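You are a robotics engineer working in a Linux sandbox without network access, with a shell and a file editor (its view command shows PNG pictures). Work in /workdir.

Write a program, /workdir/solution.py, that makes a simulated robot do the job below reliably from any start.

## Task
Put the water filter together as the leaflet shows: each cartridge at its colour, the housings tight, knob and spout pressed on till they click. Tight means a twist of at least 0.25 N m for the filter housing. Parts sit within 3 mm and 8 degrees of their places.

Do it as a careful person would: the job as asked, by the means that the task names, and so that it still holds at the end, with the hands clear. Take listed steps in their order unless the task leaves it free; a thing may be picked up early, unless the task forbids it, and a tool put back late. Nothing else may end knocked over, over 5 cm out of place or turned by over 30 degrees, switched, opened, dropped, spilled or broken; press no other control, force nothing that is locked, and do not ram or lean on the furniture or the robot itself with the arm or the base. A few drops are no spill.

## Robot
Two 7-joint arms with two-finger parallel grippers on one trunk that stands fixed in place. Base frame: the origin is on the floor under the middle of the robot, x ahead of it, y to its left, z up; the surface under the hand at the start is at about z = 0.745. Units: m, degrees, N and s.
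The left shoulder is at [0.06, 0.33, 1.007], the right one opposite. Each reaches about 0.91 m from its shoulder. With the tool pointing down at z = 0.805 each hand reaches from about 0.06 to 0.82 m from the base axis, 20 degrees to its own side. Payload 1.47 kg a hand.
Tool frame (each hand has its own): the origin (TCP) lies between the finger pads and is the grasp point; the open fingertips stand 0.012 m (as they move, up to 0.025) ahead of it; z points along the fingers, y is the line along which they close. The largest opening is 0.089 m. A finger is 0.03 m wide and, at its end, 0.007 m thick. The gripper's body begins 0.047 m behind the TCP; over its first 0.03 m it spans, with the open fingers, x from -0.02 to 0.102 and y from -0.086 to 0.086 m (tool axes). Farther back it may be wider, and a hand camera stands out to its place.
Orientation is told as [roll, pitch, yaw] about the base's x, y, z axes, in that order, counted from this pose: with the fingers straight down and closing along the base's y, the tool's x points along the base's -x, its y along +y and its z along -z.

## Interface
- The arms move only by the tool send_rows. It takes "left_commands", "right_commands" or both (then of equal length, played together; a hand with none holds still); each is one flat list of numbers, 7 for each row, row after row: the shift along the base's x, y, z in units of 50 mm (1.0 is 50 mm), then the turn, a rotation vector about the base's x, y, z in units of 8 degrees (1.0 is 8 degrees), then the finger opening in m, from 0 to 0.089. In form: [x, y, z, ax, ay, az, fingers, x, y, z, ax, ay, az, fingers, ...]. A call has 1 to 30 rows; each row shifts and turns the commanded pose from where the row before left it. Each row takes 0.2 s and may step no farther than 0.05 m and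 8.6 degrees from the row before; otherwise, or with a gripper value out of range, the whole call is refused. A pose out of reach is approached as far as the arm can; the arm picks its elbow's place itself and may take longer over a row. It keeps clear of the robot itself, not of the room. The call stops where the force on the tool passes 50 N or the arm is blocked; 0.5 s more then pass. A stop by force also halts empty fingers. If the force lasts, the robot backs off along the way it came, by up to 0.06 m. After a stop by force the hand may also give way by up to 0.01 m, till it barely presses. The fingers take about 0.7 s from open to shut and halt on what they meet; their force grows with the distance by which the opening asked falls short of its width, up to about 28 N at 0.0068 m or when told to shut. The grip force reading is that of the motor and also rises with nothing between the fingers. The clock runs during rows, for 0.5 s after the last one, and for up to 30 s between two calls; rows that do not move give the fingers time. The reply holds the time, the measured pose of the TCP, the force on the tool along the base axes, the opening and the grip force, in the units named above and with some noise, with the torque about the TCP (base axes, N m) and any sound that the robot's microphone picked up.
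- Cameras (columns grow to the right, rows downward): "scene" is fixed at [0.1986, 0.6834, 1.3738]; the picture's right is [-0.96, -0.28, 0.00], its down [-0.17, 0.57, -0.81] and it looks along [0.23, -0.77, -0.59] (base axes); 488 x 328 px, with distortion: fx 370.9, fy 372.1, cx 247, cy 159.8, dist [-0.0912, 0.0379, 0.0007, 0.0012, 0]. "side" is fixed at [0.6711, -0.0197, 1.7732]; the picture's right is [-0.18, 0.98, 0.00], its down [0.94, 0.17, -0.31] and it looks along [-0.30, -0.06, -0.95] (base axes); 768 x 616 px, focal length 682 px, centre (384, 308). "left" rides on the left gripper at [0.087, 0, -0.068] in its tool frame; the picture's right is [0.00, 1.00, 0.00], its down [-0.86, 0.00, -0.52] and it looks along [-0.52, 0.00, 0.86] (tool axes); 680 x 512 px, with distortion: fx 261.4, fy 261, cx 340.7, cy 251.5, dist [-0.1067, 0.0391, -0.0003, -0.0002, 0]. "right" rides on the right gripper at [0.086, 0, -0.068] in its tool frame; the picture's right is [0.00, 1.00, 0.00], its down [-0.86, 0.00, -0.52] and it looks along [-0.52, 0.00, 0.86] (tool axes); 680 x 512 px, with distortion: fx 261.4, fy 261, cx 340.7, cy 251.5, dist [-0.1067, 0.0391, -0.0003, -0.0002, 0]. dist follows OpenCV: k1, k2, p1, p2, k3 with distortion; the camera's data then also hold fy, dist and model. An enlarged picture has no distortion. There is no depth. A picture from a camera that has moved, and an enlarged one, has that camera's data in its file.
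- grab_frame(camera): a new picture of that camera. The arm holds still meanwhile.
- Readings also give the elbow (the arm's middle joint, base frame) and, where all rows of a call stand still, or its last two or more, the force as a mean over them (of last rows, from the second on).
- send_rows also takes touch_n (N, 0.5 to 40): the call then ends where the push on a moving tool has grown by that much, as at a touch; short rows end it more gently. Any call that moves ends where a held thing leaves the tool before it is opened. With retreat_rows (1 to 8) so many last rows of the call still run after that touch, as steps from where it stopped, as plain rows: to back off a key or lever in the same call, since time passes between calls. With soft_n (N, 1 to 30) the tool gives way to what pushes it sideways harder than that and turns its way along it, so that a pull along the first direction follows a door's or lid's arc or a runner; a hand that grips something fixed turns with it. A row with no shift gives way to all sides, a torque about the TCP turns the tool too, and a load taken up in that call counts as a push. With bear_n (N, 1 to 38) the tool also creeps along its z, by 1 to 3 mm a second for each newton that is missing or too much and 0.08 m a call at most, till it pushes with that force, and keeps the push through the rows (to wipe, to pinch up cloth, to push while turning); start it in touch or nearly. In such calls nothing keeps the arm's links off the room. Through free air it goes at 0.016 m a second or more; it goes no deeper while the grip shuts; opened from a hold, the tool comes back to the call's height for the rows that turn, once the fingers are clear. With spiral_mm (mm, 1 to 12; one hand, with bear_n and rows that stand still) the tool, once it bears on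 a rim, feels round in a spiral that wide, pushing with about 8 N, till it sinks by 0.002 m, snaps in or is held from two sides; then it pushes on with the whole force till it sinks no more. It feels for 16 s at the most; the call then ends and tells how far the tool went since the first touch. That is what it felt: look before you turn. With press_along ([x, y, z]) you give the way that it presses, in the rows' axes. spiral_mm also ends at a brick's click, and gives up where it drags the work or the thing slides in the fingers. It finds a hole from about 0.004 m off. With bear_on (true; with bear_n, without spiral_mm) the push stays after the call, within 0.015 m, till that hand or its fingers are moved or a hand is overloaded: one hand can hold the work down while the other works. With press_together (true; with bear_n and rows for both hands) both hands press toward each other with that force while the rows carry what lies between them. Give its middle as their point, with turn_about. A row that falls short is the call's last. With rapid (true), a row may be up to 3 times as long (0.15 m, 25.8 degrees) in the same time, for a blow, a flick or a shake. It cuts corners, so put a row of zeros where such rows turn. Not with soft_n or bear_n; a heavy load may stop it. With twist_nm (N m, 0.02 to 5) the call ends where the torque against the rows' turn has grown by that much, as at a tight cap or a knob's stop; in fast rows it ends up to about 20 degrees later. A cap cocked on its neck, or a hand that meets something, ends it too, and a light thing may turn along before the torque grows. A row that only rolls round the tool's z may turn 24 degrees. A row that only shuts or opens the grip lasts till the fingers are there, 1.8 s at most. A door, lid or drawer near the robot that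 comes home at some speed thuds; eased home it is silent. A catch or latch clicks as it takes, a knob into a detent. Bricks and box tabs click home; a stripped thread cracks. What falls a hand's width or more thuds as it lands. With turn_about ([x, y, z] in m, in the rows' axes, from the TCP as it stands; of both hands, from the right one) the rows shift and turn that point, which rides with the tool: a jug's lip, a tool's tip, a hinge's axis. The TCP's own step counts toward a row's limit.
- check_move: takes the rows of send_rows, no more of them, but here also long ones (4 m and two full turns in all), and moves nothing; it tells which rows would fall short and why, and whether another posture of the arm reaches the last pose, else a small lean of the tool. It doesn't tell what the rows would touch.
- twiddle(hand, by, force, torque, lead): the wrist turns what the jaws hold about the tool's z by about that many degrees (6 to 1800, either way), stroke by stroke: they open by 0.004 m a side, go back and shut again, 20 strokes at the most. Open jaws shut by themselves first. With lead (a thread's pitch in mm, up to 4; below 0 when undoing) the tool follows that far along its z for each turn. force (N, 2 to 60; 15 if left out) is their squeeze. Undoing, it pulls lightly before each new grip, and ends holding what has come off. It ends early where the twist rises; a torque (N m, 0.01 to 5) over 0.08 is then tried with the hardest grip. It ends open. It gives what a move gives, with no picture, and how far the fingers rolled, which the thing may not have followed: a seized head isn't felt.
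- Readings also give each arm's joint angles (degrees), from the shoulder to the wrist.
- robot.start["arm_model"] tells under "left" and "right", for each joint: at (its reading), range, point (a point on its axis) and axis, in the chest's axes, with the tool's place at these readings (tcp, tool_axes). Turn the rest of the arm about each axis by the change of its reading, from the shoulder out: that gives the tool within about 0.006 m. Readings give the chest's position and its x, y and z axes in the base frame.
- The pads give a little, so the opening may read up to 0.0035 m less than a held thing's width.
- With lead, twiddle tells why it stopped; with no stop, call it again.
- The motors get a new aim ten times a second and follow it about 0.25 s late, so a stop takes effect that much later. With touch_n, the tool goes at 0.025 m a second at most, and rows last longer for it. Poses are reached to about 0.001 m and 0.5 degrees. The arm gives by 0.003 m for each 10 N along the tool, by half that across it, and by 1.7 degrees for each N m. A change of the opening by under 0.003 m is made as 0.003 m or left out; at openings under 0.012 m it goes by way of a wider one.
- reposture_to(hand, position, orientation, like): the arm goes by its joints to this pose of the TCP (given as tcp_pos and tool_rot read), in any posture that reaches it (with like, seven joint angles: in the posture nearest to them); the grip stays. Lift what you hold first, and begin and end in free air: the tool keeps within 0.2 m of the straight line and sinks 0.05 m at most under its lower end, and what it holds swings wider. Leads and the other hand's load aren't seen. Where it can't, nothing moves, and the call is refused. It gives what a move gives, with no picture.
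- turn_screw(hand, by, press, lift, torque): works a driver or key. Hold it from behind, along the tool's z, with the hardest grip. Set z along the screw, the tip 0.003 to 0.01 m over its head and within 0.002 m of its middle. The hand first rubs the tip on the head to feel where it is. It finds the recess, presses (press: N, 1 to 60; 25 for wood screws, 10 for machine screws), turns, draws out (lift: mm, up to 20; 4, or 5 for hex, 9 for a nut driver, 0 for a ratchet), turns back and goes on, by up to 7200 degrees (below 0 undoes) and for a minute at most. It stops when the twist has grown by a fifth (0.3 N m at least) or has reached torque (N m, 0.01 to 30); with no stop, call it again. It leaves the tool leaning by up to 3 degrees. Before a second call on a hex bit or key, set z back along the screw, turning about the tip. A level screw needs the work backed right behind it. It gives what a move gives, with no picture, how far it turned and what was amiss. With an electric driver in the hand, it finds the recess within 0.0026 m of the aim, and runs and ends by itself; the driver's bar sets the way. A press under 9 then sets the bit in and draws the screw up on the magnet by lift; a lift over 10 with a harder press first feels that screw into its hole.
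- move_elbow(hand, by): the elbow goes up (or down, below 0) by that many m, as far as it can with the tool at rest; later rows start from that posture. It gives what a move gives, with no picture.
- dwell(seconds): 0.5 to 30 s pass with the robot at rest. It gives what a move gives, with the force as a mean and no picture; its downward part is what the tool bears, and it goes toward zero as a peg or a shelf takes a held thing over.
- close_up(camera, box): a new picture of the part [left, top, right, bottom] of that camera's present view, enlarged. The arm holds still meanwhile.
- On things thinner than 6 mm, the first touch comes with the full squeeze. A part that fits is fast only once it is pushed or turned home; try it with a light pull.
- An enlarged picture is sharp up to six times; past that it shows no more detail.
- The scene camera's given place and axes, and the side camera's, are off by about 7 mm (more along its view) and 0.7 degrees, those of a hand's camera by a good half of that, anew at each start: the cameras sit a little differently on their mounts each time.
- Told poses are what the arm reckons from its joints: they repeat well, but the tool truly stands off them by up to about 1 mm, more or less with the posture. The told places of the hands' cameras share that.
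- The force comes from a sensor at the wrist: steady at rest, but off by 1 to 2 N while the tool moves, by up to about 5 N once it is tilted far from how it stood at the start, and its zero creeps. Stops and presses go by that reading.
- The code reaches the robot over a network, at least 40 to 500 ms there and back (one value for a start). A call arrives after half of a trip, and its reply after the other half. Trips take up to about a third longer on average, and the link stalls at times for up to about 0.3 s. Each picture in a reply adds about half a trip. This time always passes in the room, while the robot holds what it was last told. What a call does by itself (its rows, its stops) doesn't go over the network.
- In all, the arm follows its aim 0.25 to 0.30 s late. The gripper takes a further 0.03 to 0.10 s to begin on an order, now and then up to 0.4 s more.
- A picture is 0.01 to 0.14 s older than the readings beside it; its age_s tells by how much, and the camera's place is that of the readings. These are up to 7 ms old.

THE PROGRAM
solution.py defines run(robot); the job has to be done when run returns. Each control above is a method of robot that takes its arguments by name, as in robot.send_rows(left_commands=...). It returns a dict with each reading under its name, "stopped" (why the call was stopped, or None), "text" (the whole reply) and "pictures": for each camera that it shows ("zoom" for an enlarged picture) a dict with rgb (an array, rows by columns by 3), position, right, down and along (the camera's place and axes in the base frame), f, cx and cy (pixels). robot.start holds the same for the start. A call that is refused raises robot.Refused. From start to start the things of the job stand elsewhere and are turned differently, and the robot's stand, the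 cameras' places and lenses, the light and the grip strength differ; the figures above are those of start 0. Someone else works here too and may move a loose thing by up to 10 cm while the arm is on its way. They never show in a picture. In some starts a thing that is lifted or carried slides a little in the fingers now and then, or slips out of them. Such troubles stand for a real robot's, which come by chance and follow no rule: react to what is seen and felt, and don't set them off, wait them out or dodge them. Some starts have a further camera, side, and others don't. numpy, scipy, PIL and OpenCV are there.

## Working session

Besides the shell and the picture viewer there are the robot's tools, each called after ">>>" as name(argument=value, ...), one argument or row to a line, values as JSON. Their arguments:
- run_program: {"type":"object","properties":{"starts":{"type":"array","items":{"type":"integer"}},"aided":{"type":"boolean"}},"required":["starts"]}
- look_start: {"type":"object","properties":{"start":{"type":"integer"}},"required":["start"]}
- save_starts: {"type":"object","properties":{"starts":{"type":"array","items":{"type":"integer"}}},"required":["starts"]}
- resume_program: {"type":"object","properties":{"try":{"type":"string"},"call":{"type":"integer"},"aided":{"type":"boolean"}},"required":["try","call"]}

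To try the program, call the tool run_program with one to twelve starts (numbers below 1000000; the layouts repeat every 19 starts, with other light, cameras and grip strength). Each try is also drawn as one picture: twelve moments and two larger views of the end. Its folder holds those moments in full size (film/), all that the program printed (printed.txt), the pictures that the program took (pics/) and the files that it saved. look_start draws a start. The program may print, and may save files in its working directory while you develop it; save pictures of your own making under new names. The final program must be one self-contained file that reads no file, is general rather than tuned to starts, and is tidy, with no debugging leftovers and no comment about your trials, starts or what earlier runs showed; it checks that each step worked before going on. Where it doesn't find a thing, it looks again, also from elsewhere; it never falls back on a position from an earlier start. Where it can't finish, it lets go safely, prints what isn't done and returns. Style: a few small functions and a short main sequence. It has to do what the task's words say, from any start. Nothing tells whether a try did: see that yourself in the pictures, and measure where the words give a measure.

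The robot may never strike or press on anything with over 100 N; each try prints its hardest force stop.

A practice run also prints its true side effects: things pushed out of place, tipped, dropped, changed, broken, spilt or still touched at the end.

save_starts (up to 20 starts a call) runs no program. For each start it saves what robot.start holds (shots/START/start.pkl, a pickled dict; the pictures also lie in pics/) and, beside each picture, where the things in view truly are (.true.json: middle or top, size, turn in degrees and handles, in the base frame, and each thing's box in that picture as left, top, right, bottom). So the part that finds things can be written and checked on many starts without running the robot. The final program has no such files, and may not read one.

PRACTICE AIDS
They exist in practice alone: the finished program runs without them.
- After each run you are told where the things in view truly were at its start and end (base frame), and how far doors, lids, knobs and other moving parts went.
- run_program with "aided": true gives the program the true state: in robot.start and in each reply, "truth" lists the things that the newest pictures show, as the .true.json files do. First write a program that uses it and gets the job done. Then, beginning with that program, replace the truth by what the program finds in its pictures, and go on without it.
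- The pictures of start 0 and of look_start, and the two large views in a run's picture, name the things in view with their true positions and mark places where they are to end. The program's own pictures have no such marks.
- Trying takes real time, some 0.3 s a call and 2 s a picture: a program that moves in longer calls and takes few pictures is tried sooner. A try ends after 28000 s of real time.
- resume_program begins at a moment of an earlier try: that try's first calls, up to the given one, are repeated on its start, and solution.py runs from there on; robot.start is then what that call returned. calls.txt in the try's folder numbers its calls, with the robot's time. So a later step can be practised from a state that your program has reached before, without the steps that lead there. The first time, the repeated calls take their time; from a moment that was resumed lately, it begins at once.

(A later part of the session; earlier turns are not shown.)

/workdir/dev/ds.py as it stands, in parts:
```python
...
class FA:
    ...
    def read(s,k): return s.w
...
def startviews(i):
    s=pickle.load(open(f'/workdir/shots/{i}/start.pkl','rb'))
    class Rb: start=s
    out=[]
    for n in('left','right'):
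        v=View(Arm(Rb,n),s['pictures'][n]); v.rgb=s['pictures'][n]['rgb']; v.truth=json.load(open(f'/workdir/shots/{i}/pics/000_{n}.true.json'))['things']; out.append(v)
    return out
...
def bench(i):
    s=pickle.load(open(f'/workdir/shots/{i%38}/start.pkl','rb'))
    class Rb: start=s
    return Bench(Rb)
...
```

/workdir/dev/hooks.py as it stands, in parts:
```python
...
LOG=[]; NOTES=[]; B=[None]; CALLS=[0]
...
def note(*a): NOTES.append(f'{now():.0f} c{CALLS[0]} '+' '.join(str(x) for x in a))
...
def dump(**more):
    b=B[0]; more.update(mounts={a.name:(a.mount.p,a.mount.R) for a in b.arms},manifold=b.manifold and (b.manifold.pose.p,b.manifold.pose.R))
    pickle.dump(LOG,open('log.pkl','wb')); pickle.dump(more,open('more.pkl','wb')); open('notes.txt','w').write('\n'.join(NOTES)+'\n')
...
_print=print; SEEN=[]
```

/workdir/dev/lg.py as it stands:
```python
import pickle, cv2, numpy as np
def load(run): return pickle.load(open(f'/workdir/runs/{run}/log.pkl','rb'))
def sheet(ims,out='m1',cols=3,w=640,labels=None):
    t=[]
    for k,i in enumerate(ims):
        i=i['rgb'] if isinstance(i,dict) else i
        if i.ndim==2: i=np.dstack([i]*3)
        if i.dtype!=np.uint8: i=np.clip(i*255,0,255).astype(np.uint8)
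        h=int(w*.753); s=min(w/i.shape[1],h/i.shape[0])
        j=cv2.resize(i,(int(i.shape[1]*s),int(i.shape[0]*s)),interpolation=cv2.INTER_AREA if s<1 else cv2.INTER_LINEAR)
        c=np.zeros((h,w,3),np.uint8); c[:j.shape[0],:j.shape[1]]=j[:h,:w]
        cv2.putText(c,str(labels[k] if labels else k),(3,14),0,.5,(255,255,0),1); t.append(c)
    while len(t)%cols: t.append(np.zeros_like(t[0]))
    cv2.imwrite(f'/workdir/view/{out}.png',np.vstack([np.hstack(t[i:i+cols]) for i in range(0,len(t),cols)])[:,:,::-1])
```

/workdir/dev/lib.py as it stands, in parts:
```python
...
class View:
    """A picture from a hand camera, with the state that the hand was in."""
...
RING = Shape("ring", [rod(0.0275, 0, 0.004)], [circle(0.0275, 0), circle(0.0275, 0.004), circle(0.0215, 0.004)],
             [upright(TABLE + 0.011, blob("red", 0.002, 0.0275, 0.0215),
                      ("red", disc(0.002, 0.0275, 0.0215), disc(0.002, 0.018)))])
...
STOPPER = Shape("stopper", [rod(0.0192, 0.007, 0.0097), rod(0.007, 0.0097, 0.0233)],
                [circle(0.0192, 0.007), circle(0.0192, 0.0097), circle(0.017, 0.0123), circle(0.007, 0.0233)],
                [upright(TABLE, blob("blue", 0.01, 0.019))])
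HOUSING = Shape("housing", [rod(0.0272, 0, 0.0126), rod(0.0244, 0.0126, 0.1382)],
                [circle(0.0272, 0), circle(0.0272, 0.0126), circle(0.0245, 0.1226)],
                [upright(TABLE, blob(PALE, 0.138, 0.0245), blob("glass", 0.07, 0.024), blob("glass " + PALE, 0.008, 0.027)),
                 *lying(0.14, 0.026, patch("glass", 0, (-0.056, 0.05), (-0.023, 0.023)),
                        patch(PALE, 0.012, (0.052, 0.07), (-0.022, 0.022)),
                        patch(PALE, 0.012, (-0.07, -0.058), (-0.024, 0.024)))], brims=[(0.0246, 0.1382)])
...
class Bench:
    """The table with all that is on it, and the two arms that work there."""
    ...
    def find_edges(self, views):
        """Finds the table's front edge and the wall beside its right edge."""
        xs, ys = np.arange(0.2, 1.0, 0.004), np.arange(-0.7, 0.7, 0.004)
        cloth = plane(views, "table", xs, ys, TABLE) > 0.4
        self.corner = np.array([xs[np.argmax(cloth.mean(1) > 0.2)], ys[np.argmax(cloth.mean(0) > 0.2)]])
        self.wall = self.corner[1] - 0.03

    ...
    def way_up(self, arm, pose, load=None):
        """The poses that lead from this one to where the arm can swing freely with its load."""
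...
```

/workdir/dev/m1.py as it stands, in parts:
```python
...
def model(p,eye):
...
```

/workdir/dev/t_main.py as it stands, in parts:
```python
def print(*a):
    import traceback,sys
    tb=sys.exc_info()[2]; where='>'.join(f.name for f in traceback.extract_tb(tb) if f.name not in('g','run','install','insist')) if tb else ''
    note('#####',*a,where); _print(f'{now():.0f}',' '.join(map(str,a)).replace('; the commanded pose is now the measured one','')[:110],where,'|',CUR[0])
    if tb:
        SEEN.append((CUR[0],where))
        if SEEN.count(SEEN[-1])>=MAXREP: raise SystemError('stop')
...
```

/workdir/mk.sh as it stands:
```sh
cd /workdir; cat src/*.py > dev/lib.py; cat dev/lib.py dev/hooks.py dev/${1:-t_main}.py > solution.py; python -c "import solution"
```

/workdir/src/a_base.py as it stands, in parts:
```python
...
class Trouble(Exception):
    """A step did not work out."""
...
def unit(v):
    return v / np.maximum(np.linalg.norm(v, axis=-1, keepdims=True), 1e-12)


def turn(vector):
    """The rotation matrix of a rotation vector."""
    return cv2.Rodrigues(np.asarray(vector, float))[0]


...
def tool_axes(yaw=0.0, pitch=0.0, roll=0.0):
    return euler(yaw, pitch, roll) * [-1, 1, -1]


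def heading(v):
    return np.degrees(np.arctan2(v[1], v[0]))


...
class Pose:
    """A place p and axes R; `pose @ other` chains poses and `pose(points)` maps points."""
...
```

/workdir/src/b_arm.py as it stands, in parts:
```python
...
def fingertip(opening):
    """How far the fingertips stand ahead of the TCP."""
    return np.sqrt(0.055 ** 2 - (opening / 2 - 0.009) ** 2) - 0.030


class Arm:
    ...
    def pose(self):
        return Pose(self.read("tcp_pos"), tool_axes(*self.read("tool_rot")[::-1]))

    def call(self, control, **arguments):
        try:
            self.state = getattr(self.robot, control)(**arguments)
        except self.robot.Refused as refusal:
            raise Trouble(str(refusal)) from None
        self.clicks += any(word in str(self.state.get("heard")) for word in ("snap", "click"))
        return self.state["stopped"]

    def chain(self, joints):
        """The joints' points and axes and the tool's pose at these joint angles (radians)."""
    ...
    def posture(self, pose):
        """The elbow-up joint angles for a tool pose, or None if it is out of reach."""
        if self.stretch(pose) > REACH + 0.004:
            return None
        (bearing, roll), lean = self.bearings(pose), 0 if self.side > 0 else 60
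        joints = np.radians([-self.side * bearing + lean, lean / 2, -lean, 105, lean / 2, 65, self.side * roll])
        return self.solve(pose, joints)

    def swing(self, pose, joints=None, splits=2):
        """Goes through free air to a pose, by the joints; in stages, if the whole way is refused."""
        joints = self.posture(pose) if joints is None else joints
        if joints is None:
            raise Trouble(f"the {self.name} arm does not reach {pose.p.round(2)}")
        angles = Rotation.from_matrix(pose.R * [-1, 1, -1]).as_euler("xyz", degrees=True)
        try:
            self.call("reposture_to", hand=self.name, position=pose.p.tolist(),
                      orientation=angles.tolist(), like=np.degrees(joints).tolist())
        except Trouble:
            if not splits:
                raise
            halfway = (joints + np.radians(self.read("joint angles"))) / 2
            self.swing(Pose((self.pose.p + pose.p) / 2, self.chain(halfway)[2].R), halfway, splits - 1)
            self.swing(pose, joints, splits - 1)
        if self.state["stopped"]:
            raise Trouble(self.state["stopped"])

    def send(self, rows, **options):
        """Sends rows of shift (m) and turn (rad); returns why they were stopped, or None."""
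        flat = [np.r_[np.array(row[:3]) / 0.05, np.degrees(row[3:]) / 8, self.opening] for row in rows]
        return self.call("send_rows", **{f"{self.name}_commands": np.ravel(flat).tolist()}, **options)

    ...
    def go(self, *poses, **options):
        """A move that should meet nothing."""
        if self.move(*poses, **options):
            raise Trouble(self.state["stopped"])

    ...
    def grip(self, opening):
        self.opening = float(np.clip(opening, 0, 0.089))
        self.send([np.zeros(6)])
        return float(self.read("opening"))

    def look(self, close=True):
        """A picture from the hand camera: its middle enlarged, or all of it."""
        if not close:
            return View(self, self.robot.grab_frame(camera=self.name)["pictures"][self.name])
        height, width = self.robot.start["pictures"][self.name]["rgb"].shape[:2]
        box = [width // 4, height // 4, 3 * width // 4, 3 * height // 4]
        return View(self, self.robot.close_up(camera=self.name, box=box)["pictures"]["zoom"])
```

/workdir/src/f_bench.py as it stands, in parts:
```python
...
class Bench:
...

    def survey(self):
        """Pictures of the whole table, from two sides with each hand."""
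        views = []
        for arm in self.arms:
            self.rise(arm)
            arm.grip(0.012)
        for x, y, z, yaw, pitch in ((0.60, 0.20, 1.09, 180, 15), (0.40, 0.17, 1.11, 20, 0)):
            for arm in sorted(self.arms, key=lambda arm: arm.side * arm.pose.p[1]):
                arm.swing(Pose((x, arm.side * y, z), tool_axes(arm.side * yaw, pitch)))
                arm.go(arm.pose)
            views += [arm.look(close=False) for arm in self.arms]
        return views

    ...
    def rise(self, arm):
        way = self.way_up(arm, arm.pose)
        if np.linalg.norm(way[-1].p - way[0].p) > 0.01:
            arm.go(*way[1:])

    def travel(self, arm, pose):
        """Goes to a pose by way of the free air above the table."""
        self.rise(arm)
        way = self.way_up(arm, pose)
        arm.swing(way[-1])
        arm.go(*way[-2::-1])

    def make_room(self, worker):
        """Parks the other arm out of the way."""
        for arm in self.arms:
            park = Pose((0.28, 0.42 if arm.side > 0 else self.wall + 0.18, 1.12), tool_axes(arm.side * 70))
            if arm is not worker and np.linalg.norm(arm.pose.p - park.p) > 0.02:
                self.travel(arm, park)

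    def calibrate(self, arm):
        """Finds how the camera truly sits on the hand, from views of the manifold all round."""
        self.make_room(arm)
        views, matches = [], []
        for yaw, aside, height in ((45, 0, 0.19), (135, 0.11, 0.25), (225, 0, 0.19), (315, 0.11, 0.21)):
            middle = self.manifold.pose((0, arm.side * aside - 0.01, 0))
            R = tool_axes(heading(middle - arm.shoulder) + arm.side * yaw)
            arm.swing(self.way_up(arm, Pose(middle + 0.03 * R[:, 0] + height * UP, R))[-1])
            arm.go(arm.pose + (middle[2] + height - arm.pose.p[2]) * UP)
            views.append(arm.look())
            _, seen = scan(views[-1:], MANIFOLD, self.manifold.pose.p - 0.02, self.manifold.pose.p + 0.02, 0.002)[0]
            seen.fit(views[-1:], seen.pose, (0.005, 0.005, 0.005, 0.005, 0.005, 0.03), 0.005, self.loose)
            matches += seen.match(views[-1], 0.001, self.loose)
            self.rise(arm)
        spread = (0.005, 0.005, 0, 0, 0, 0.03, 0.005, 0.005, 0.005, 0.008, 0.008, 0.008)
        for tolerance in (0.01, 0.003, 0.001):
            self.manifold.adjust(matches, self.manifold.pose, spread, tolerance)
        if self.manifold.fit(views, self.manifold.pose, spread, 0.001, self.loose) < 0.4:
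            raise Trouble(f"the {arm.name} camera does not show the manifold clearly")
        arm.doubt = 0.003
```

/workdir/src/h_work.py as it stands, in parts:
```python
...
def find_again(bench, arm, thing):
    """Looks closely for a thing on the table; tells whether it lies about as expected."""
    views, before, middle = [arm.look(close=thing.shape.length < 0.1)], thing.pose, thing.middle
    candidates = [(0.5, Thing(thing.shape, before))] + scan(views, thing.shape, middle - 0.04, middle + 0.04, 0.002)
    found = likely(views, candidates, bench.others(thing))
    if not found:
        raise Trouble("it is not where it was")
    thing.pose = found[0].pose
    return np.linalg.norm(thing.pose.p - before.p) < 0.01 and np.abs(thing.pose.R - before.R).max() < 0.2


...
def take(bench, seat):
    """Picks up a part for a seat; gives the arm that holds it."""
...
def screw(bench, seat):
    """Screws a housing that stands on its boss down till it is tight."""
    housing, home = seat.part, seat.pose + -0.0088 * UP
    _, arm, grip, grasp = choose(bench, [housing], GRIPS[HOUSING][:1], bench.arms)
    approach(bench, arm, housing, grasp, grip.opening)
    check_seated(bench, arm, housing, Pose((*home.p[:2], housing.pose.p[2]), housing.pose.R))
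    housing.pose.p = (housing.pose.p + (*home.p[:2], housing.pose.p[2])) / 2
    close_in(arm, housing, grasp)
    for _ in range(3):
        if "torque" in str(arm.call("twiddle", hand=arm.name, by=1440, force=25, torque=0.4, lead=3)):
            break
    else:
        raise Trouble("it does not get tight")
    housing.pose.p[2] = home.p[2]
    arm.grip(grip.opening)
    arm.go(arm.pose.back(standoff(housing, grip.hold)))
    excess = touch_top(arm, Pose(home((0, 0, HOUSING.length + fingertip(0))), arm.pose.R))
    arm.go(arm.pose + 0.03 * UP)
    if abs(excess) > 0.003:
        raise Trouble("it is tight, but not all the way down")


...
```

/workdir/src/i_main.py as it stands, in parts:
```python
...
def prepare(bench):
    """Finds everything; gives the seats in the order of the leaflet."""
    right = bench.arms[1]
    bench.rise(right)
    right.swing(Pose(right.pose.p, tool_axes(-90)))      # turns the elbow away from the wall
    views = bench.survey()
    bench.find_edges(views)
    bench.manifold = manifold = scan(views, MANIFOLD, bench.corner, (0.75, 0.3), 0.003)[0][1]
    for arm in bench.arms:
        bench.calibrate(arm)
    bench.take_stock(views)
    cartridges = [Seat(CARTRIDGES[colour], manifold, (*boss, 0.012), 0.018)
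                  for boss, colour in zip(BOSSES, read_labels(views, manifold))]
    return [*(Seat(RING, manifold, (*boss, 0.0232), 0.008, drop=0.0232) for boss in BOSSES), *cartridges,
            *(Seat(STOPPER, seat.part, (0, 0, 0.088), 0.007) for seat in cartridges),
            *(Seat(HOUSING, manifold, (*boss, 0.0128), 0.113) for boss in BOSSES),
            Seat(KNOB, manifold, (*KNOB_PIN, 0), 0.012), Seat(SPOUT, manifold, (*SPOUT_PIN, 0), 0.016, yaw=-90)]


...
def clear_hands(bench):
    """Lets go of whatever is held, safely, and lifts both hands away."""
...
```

```bash
cd /workdir/dev && cat > t_fr.py <<'E'
from ds import *
def bench2(i):
    s=pickle.load(open(f'/workdir/shots/{i}/start.pkl','rb'))
    class Rb: start=s
    return Bench(Rb),s
a=bench2(3)[0].arms[1]
P,A,T=a.chain(np.radians([84.5,-16.6,-57.3,113.5,-9.9,80.3,-107.3])); print('3 blocked',P[3].round(3),P[4].round(3),T.p.round(3),'axis4',A[3].round(2),'axis5',A[4].round(2))
print(a.model['point'],a.model['axis'],a.model['at'])
for i,stop in ((39,(0.4014,-0.172,1.029)),(47,(0.3958,-0.1672,1.0586)),(52,(0.4202,-0.1569,1.0478)),(56,(0.4217,-0.1783,1.0557))):
    b,s=bench2(i); a=b.arms[1]; V=startviews(i); b.find_edges(V)
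    q0=np.radians(a.read('joint angles')); p=b.way_up(a,a.pose)[-1]; q1=a.posture(Pose(p.p,tool_axes(-90)))
    print(i,b.corner,a.pose.p,np.degrees(q0).round(),np.degrees(q1).round(),stop)
    for t in (0,.1,.2,.3,.5,1):
        P,A,T=a.chain(q0+(q1-q0)*t); print('  ',t,P[3].round(3),P[4].round(3),T.p.round(3))
E
python t_fr.py; python - <<'E'
import cv2,numpy as np
ims=[cv2.imread(f'/workdir/shots/{i}/pics/000_side.png') for i in (39,56)]
cv2.imwrite('/workdir/view/m1.png',np.hstack([cv2.convertScaleAbs(i,alpha=1.5) for i in ims]))
E
```

```text
3 blocked [ 0.099 -0.391  1.296] [ 0.406 -0.222  1.286] [ 0.446 -0.176  1.035] axis4 [-0.46  0.85  0.24] axis5 [ 0.82  0.51 -0.24]
[[ 0.06   -0.33    0.    ]
 [ 0.06   -0.33    0.    ]
 [ 0.0336 -0.4873  0.2458]
 [ 0.077  -0.4647  0.2649]
 [ 0.3583 -0.2549  0.277 ]
 [ 0.3583 -0.2549  0.277 ]
 [ 0.415  -0.2042  0.18  ]] [[ 0.000e+00  0.000e+00  1.000e+00]
 [-9.863e-01  1.653e-01  0.000e+00]
 [-9.000e-02 -5.370e-01  8.388e-01]
 [-5.578e-01  7.249e-01  4.043e-01]
 [ 7.337e-01  6.584e-01 -1.682e-01]
 [-6.680e-01  7.441e-01 -1.200e-03]
 [ 1.100e-03 -7.000e-04 -1.000e+00]] [  80.49  -32.99  -47.94  124.1   -24.28   80.3  -138.01]
39 [ 0.376 -0.404] [ 0.4202 -0.1935  1.0252] [  81.  -30.  -49.  125.  -23.   77. -139.] [ 135.   33. -129.  120.   25.   83.  -93.] (0.4014, -0.172, 1.029)
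   0 [ 0.08  -0.451  1.278] [ 0.363 -0.243  1.272] [ 0.42  -0.193  1.025]
   0.1 [ 0.098 -0.424  1.287] [ 0.386 -0.228  1.241] [ 0.413 -0.191  0.986]
   0.2 [ 0.109 -0.395  1.293] [ 0.402 -0.217  1.214] [ 0.405 -0.194  0.957]
   0.3 [ 0.115 -0.364  1.297] [ 0.412 -0.209  1.194] [ 0.4   -0.199  0.937]
   0.5 [ 0.107 -0.305  1.3  ] [ 0.421 -0.202  1.181] [ 0.398 -0.212  0.924]
   1 [-0.005 -0.208  1.27 ] [ 0.344 -0.19   1.297] [ 0.42  -0.194  1.05 ]
47 [ 0.324 -0.388] [ 0.409  -0.2158  1.0656] [  55.  -26.  -30.  122.  -12.   81. -150.] [ 138.   34. -135.  121.   24.   85.  -95.] (0.3958, -0.1672, 1.0586)
   0 [ 0.033 -0.415  1.291] [ 0.344 -0.254  1.312] [ 0.409 -0.216  1.065]
   0.1 [ 0.063 -0.399  1.296] [ 0.379 -0.246  1.274] [ 0.408 -0.211  1.02 ]
   0.2 [ 0.087 -0.377  1.299] [ 0.404 -0.238  1.239] [ 0.403 -0.211  0.982]
   0.3 [ 0.103 -0.351  1.301] [ 0.42  -0.231  1.21 ] [ 0.399 -0.214  0.953]
   0.5 [ 0.108 -0.295  1.298] [ 0.432 -0.222  1.183] [ 0.396 -0.227  0.928]
   1 [-0.015 -0.212  1.269] [ 0.333 -0.209  1.312] [ 0.409 -0.216  1.066]
52 [ 0.324 -0.4  ] [ 0.4207 -0.1933  1.0085] [  42.  -19.  -19.  128.   -6.   70. -154.] [ 135.   33. -130.  119.   25.   84.  -92.] (0.4202, -0.1569, 1.0478)
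   0 [ 0.037 -0.374  1.3  ] [ 0.353 -0.227  1.255] [ 0.421 -0.193  1.008]
   0.1 [ 0.066 -0.365  1.302] [ 0.38  -0.227  1.227] [ 0.417 -0.193  0.974]
   0.2 [ 0.089 -0.349  1.302] [ 0.401 -0.225  1.2  ] [ 0.412 -0.196  0.944]
   0.3 [ 0.105 -0.329  1.301] [ 0.416 -0.222  1.178] [ 0.408 -0.201  0.921]
   0.5 [ 0.112 -0.28   1.296] [ 0.43  -0.215  1.162] [ 0.407 -0.216  0.904]
   1 [-0.004 -0.209  1.271] [ 0.345 -0.19   1.305] [ 0.421 -0.193  1.058]
56 [ 0.38  -0.392] [ 0.4243 -0.1844  1.0806] [  82.  -28.  -47.  115.  -20.   85. -140.] [ 134.   32. -129.  114.   24.   87.  -91.] (0.4217, -0.1783, 1.0557)
   0 [ 0.084 -0.439  1.283] [ 0.366 -0.234  1.328] [ 0.424 -0.185  1.081]
   0.1 [ 0.1   -0.413  1.29 ] [ 0.391 -0.217  1.296] [ 0.422 -0.18   1.042]
   0.2 [ 0.11  -0.385  1.295] [ 0.409 -0.204  1.268] [ 0.418 -0.179  1.011]
   0.3 [ 0.114 -0.357  1.299] [ 0.421 -0.195  1.247] [ 0.415 -0.182  0.989]
   0.5 [ 0.106 -0.302  1.3  ] [ 0.43  -0.186  1.229] [ 0.415 -0.192  0.971]
   1 [ 0.002 -0.211  1.274] [ 0.348 -0.183  1.327] [ 0.424 -0.184  1.081]
```

View /workdir/view/m1.png

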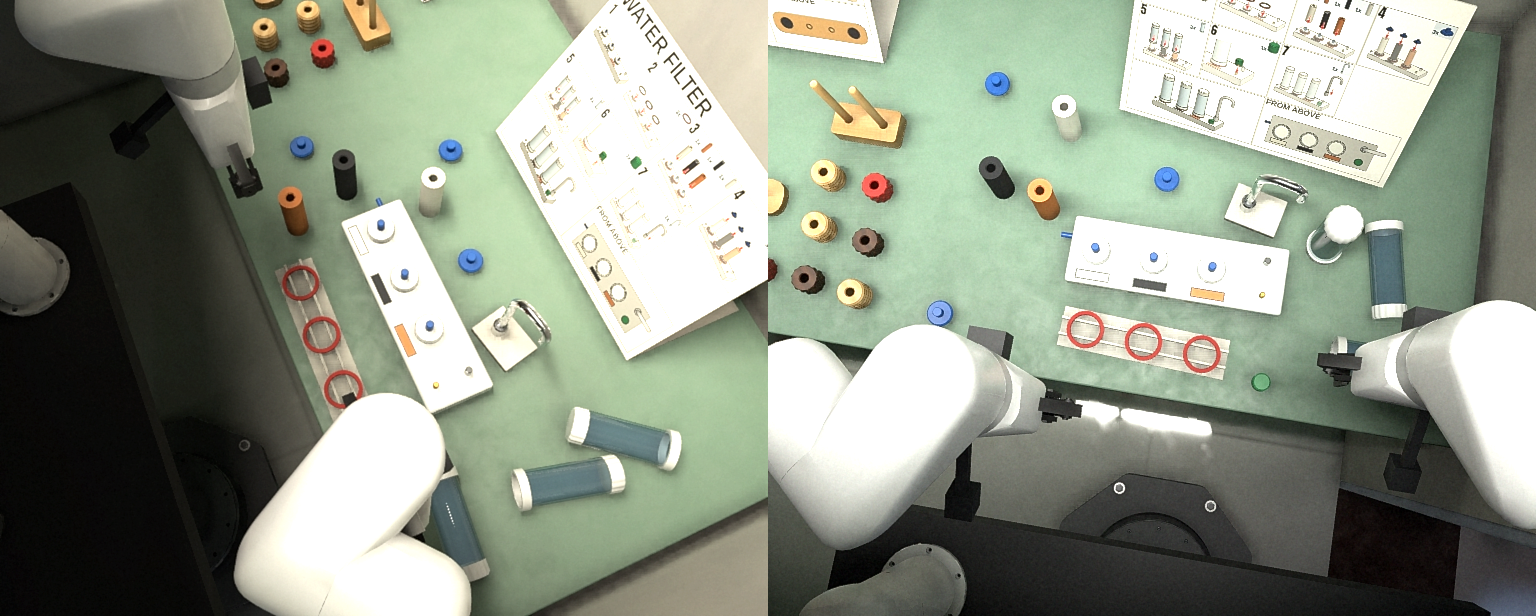

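```bash
cd /workdir/dev && python - <<'E'
import pickle,numpy as np,cv2
s=pickle.load(open('/workdir/shots/56/start.pkl','rb')); P=s['pictures']['side']
def ray(P,u,v): return np.array(P['along'])+np.array(P['right'])*(u-P['cx'])/P['f']+np.array(P['down'])*(v-P['cy'])/P['f']
o=np.array(P['position'])
for u,v in ((572,485),(568,500),(768,535),(700,512)):
    d=ray(P,u,v); print((u,v),'floor',(o+d*(-o[2]/d[2])).round(3),'y=-.42',(o+d*((-.42-o[1])/d[1])).round(3))
im=P['rgb'][400:,500:]; im=cv2.resize(np.clip(im*3.,0,255).astype(np.uint8),None,fx=3,fy=3)
s3=pickle.load(open('/workdir/shots/3/start.pkl','rb'))['pictures']['scene']
im2=cv2.resize(np.clip(s3['rgb'][:216,280:]*2.5,0,255).astype(np.uint8),None,fx=3,fy=3)
cv2.imwrite('/workdir/view/m1.png',np.hstack([im,im2])[...,::-1])
o=np.array(s3['position'])
for u,v in ((372,10),(378,10),(352,130),(347,130),(335,175)):
    d=ray(s3,u,v); print((u,v),'y=-.42',(o+d*((-.42-o[1])/d[1])).round(3))
E
```

```text
(572, 485) floor [ 0.291 -0.422  0.   ] y=-.42 [ 0.291 -0.42   0.008]
(568, 500) floor [ 0.255 -0.417  0.   ] y=-.42 [ 0.254 -0.42  -0.012]
(768, 535) floor [ 0.253 -0.893  0.   ] y=-.42 [ 0.297 -0.42   0.948]
(700, 512) floor [ 0.279 -0.729  0.   ] y=-.42 [ 0.303 -0.42   0.752]
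(372, 10) y=-.42 [ 0.306 -0.42   1.089]
(378, 10) y=-.42 [ 0.289 -0.42   1.092]
(352, 130) y=-.42 [ 0.275 -0.42   0.62 ]
(347, 130) y=-.42 [ 0.293 -0.42   0.615]
(335, 175) y=-.42 [ 0.297 -0.42   0.353]
```

View /workdir/view/m1.png

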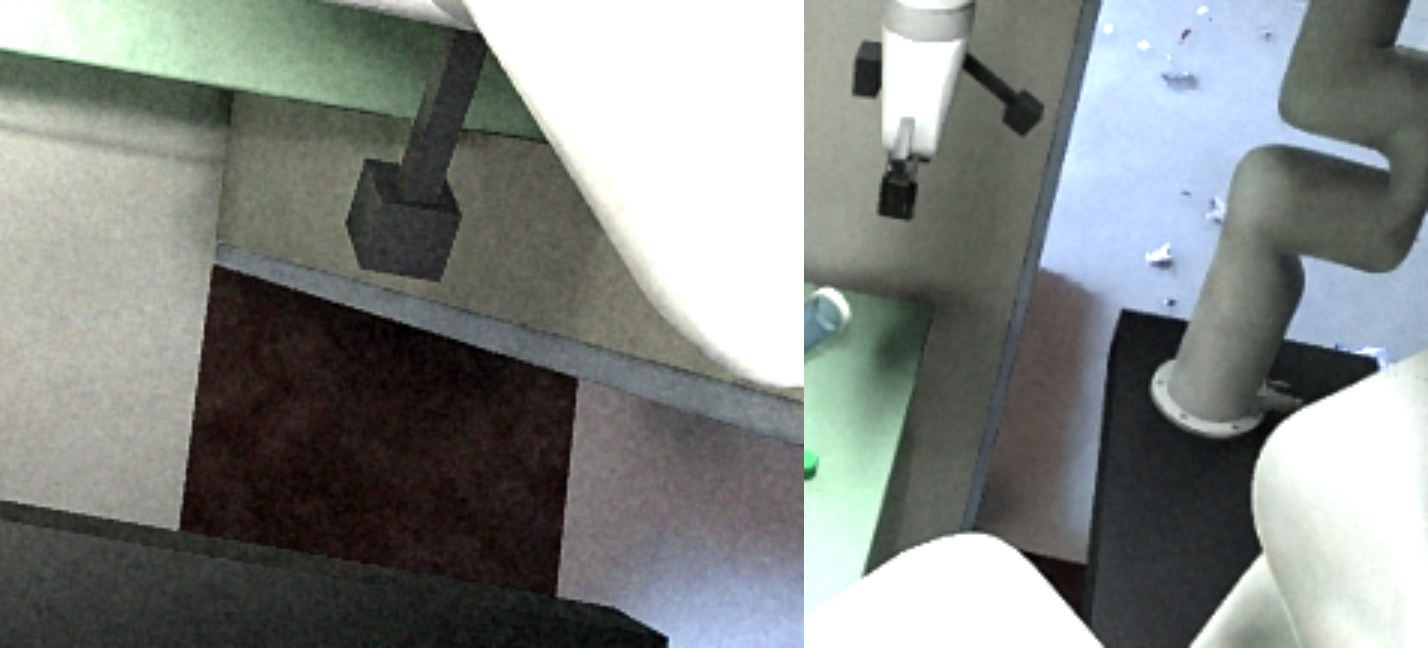

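```bash
cd /workdir && python - <<'E'
def sub(f,a,b):
    t=open(f).read(); assert t.count(a)==1,(f,a,t.count(a)); open(f,'w').write(t.replace(a,b))
t=open('src/b_arm.py').read()
i,j=t.index('    def swing('),t.index('    def send(')
t=t[:i]+'''    def swing(self, pose, stages=1):
        """Goes through free air to a pose, by the joints; more stages keep the tool nearer the straight line."""
        start, first, last = self.pose, np.radians(self.read("joint angles")), self.posture(pose)
        if last is None:
            raise Trouble(f"the {self.name} arm does not reach {pose.p.round(2)}")
        for share in np.arange(1, stages + 1) / stages:
            like, axis = first + share * (last - first), unit(start.axis + share * (pose.axis - start.axis))
            R = self.chain(like)[2].R if share < 1 else pose.R
            angles = Rotation.from_matrix(turn(np.cross(R[:, 2], axis)) @ R * [-1, 1, -1]).as_euler("xyz", degrees=True)
            try:
                self.call("reposture_to", hand=self.name, position=(start.p + share * (pose.p - start.p)).tolist(),
                          orientation=angles.tolist(), like=np.degrees(like).tolist())
            except Trouble:
                if stages > 1:
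                    raise
                return self.swing(pose, 4)
            if self.state["stopped"]:
                raise Trouble(self.state["stopped"])

'''+t[j:]
open('src/b_arm.py','w').write(t)
sub('src/i_main.py','right.swing(Pose(right.pose.p, tool_axes(-90)))      # turns the elbow away from the wall','right.swing(Pose(right.pose.p, tool_axes(-30)), stages=6)      # turns the elbow away from the wall')
sub('src/h_work.py','home((0, 0, HOUSING.length + fingertip(0)))','home((0, 0, 0.141 + fingertip(0)))')
sub('src/h_work.py','abs(excess) > 0.003','abs(excess) > 0.002')
E
sh mk.sh; cd dev; cat > t_fr.py <<'E'
from ds import *
def bench2(i):
    s=pickle.load(open(f'/workdir/shots/{i}/start.pkl','rb'))
    class Rb: start=s
    return Bench(Rb),s
def clear(a,q,x0,wall):
    P,A,T=a.chain(q)
    pts=np.vstack([np.linspace(P[3]-.06*A[3],P[4]-.2*A[4]-.047*A[3],8),np.linspace(P[4]-.2*A[4]-.047*A[3],P[4],8)])
    return np.hypot(np.maximum(0,x0-pts[:,0]),np.maximum(0,pts[:,1]-wall)).min()-.05
def nearest(a,pose,like):
    q=like.copy()
    for _ in range(40):
        P,A,T=a.chain(q); e=np.r_[pose.p-T.p,Rotation.from_matrix(pose.R@T.R.T).as_rotvec()]
        J=np.c_[np.cross(A,T.p-P),A].T; Jp=np.linalg.pinv(J); q=q+Jp@e+.3*(np.eye(7)-Jp@J)@(like-q)
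    return q
def staged(a,q0,start,pose,stages):
    last=a.posture(pose); qs=[q0]
    if last is None: return None
    for share in np.arange(1,stages+1)/stages:
        like,axis=q0+share*(last-q0),unit(start.axis+share*(pose.axis-start.axis)); R=a.chain(like)[2].R
        qs.append(nearest(a,Pose(start.p+share*(pose.p-start.p),turn(np.cross(R[:,2],axis))@R),like))
    return [qs[k]+t*(qs[k+1]-qs[k]) for k in range(stages) for t in np.linspace(0,1,max(4,20//stages))]
if __name__=='__main__':
  a=bench2(3)[0].arms[1]
  print('blocked',clear(a,np.radians([84.5,-16.6,-57.3,113.5,-9.9,80.3,-107.3]),.27,-.42))
  for i in [*range(38),39,47,52,56]:
    b,s=bench2(i); a=b.arms[1]; b.find_edges(startviews(i)); x0=b.corner[0]-.106
    if b.wall<-.45: continue
    p=b.way_up(a,a.pose)[-1]; q0=nearest(a,p,np.radians(a.read('joint angles'))); f=lambda qs: qs and round(min(clear(a,q,x0,b.wall) for q in qs),3)
    tuck=Pose(p.p,tool_axes(-30)); sv=Pose((.6,-.2,1.09),tool_axes(-180,15))
    print(i,round(x0,2),round(b.wall,2),'start',f([q0]),'direct',f(staged(a,q0,p,sv,1)),'inplace1',f(staged(a,q0,p,tuck,1)),'inplace6',f(staged(a,q0,p,tuck,6)),'then',a.posture(tuck) is not None and f(staged(a,a.posture(tuck),tuck,sv,1)))
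E
python t_fr.py
```

```text
blocked 0.0016456866484601054
1 0.27 -0.42 start 0.003 direct -0.007 inplace1 -0.01 inplace6 -0.025 then 0.147
2 0.27 -0.42 start 0.048 direct 0.045 inplace1 0.047 inplace6 0.015 then 0.155
3 0.27 -0.42 start -0.02 direct -0.021 inplace1 -0.024 inplace6 -0.05 then 0.154
7 0.27 -0.42 start -0.016 direct -0.018 inplace1 -0.019 inplace6 -0.05 then 0.154
9 0.22 -0.41 start 0.003 direct -0.003 inplace1 -0.006 inplace6 -0.05 then 0.136
13 0.23 -0.42 start 0.028 direct 0.019 inplace1 0.02 inplace6 -0.018 then 0.145
14 0.22 -0.42 start 0.025 direct 0.016 inplace1 0.016 inplace6 -0.021 then 0.14
15 0.27 -0.43 start -0.007 direct -0.007 inplace1 -0.007 inplace6 -0.05 then 0.149
18 0.23 -0.42 start 0.045 direct 0.032 inplace1 0.035 inplace6 -0.009 then 0.143
20 0.27 -0.42 start 0.022 direct 0.021 inplace1 0.02 inplace6 -0.05 then 0.155
21 0.28 -0.42 start 0.042 direct 0.037 inplace1 0.038 inplace6 0.006 then 0.152
22 0.27 -0.43 start -0.014 direct -0.017 inplace1 -0.019 inplace6 -0.02 then 0.158
26 0.27 -0.42 start 0.056 direct 0.054 inplace1 0.055 inplace6 0.026 then 0.154
28 0.23 -0.42 start -0.011 direct -0.02 inplace1 -0.022 inplace6 -0.049 then 0.14
32 0.23 -0.42 start 0.03 direct 0.019 inplace1 0.018 inplace6 -0.01 then 0.145
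33 0.22 -0.42 start -0.003 direct -0.005 inplace1 -0.006 inplace6 -0.05 then 0.144
34 0.27 -0.42 start 0.043 direct 0.039 inplace1 0.04 inplace6 0.007 then 0.154
37 0.27 -0.42 start 0.058 direct 0.038 inplace1 0.039 inplace6 -0.05 then 0.152
39 0.27 -0.43 start -0.01 direct -0.01 inplace1 -0.01 inplace6 -0.015 then 0.166
47 0.22 -0.42 start -0.016 direct -0.019 inplace1 -0.021 inplace6 -0.05 then 0.139
52 0.22 -0.43 start 0.025 direct 0.016 inplace1 0.016 inplace6 -0.024 then 0.151
56 0.27 -0.42 start -0.01 direct -0.01 inplace1 -0.01 inplace6 -0.017 then 0.155
```

```bash
cd /workdir/dev && cat > t_fr2.py <<'E'
from t_fr import *
S=[]
for i in [*range(38),39,47,52,56]:
    b,s=bench2(i); a=b.arms[1]; b.find_edges(startviews(i)); x0=b.corner[0]-.106
    p=b.way_up(a,a.pose)[-1]; q0=nearest(a,p,np.radians(a.read('joint angles')))
    S.append((i,a,q0,x0,b.wall,p))
def ev(target):
    d=[];sk=[]
    for i,a,q0,x0,wall,p in S:
        q1=target(a,q0,p)
        if q1 is None: return None
        qs=[q0+t*(q1-q0) for t in np.linspace(0,1,12)]; c=[clear(a,q,x0,wall) for q in qs]; z=[a.chain(q)[2].p[2] for q in qs]
        d.append(min(c)-min(c[0],.02)); sk.append(min(z)-min(z[0],z[-1]))
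    return round(min(d),4),round(min(sk),3),round(min(z),2),round(c[-1],3)
for x,y in ((.6,-.2),(.6,-.05),(.5,-.05),(.5,.05),(.55,.1)):
    print(x,y,ev(lambda a,q0,p:a.posture(Pose((x,y,1.1),tool_axes(-90)))))
for j2 in (0,10):
  for dj in (0,-10,-25):
    def tg(a,q0,p):
        q=q0.copy()
        if q[0]<0: return q
        q[1]=np.radians(j2); q[0]+=np.radians(dj); q[2]-=np.radians(dj); T=a.chain(q)[2]
        return nearest(a,Pose((*T.p[:2],p.p[2]),p.R),q)
    print('j2',j2,dj,ev(tg))
E
python t_fr2.py
```

```text
0.6 -0.2 (np.float64(-0.0073), np.float64(-0.018), np.float64(1.08), np.float64(0.125))
0.6 -0.05 (np.float64(-0.0015), np.float64(0.0), np.float64(1.08), np.float64(0.133))
0.5 -0.05 (np.float64(-0.0061), np.float64(-0.043), np.float64(1.07), np.float64(0.191))
0.5 0.05 (np.float64(-0.001), np.float64(0.0), np.float64(1.08), np.float64(0.186))
0.55 0.1 None
j2 0 0 (np.float64(0.0), np.float64(0.0), np.float64(1.08), np.float64(0.007))
j2 0 -10 (np.float64(0.0), np.float64(0.0), np.float64(1.08), np.float64(0.021))
j2 0 -25 (np.float64(0.0), np.float64(0.0), np.float64(1.08), np.float64(0.041))
j2 10 0 (np.float64(-0.0016), np.float64(-0.0), np.float64(1.08), np.float64(0.007))
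j2 10 -10 (np.float64(0.0), np.float64(0.0), np.float64(1.08), np.float64(0.02))
j2 10 -25 (np.float64(0.0), np.float64(0.0), np.float64(1.08), np.float64(0.04))
```

```bash
cd /workdir && python - <<'E'
def sub(f,a,b):
    t=open(f).read(); assert t.count(a)==1,(f,a,t.count(a)); open(f,'w').write(t.replace(a,b))
sub('src/i_main.py','''    right = bench.arms[1]
    bench.rise(right)
    right.swing(Pose(right.pose.p, tool_axes(-30)), stages=6)      # turns the elbow away from the wall
''','''    bench.leave_wall()
''')
sub('src/f_bench.py','''    def survey(self):''','''    def leave_wall(self):
        """Takes the right forearm away from the end of the wall, upward first and then inward."""
        arm = self.arms[1]
        self.make_room(arm)
        if arm.read("elbow")[1] < arm.shoulder[1]:
            arm.call("move_elbow", hand=arm.name, by=0.05)
        arm.swing(Pose((0.55, 0, 1.1), tool_axes(-90)))

    def survey(self):''')
sub('src/b_arm.py','''    def look(self, close=True):
        """A picture from the hand camera: its middle enlarged, or all of it."""
        if not close:
            return View(self, self.robot.grab_frame(camera=self.name)["pictures"][self.name])
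        height, width = self.robot.start["pictures"][self.name]["rgb"].shape[:2]
        box = [width // 4, height // 4, 3 * width // 4, 3 * height // 4]
''','''    def look(self, zoom=2):
        """A picture from the hand camera, with its middle enlarged."""
        if zoom == 1:
            return View(self, self.robot.grab_frame(camera=self.name)["pictures"][self.name])
        half = np.array(self.robot.start["pictures"][self.name]["rgb"].shape[1::-1]) / 2
        box = np.r_[half - half / zoom, half + half / zoom].astype(int).tolist()
''')
sub('src/f_bench.py','arm.look(close=False)','arm.look(1)')
sub('src/h_work.py','arm.look(close=thing.shape.length < 0.1)','arm.look(2 if thing.shape.length < 0.1 else 1)')
sub('src/f_bench.py','''    def calibrate(self, arm):''','''    def look_round(self, point):
        """Two enlarged views of a point from well above it, from either side."""
        arm, views = self.arms[int(point[1] < 0)], []
        self.make_room(arm)
        for yaw in (55, -55):
            R = tool_axes(heading(point - arm.shoulder) + yaw)
            pose = self.way_up(arm, Pose(point + 0.13 * R[:, 0], R))[-1]
            camera = pose @ arm.mount
            self.travel(arm, Pose(pose.p, turn(np.cross(camera.axis, unit(point - camera.p))) @ R))
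            arm.go(arm.pose)
            views.append(arm.look(4))
        return views

    def calibrate(self, arm):''')
E
cat > dev/t_drop.py <<'E'
# practice only: lets parts fall on purpose, to collect pictures of fallen parts
def run(robot):
    b=Bench(robot); truths={}
    try:
        seats=prepare(b); del LOG[:]
        for seat in [seats[k] for k in (0,1,6,7,8,12,3,4,13)]:
            try:
                clear_hands(b); arm=take(b,seat); arm.go(arm.pose+(0,0,0)); arm.held=None; arm.grip(min(.089,arm.style.opening+.01))
            except Trouble as t:
                _print(seat.shape.name,t)
                for a in b.arms: a.held=None; a.grip(.06)
                b.loose=[x for x in b.loose if x.shape is not seat.shape or seat.shape in(RING,STOPPER)]
        clear_hands(b); note('dropped'); del LOG[:]
        T={}
        g0=robot.grab_frame
        def grab(**k):
            r=g0(**k)
            for t in r.get('truth',[]): T[(t['name'],*np.round(t['centre'],2))]=t
            return r
        robot.grab_frame=grab
        b.survey(); truths['all']=list(T.values()); truths['ex']=[]
        for t in truths['all']:
            if any(w in t['name'] for w in('ring','cartridge','tap knob','swan')) and t['centre'][2]>.7 and not('cartridge'==t['name'].split()[-1] and t['tilt']<10):
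                try: V=b.look_round(np.array(t['centre'])+np.random.normal(0,.004,3)); truths['ex'].append((t,V[0].index))
                except Trouble as e: _print(t['name'],e)
                _print(t['name'],t['centre'],t['tilt'],t['yaw'])
    finally: dump(**truths)
E
sh mk.sh t_drop; cd dev; python - <<'E'
from ds import *
L=load('024_start52')
for P in L[3:6]: print(cv2.imdecode(P['jpg'],1).shape,P['f'],P['cx'],P['cy'])
E
```

```text
(512, 680, 3) 261.4 340.7 251.5
(513, 680, 3) 491.8 341.2 247.0
(513, 680, 3) 491.8 341.2 247.0
```

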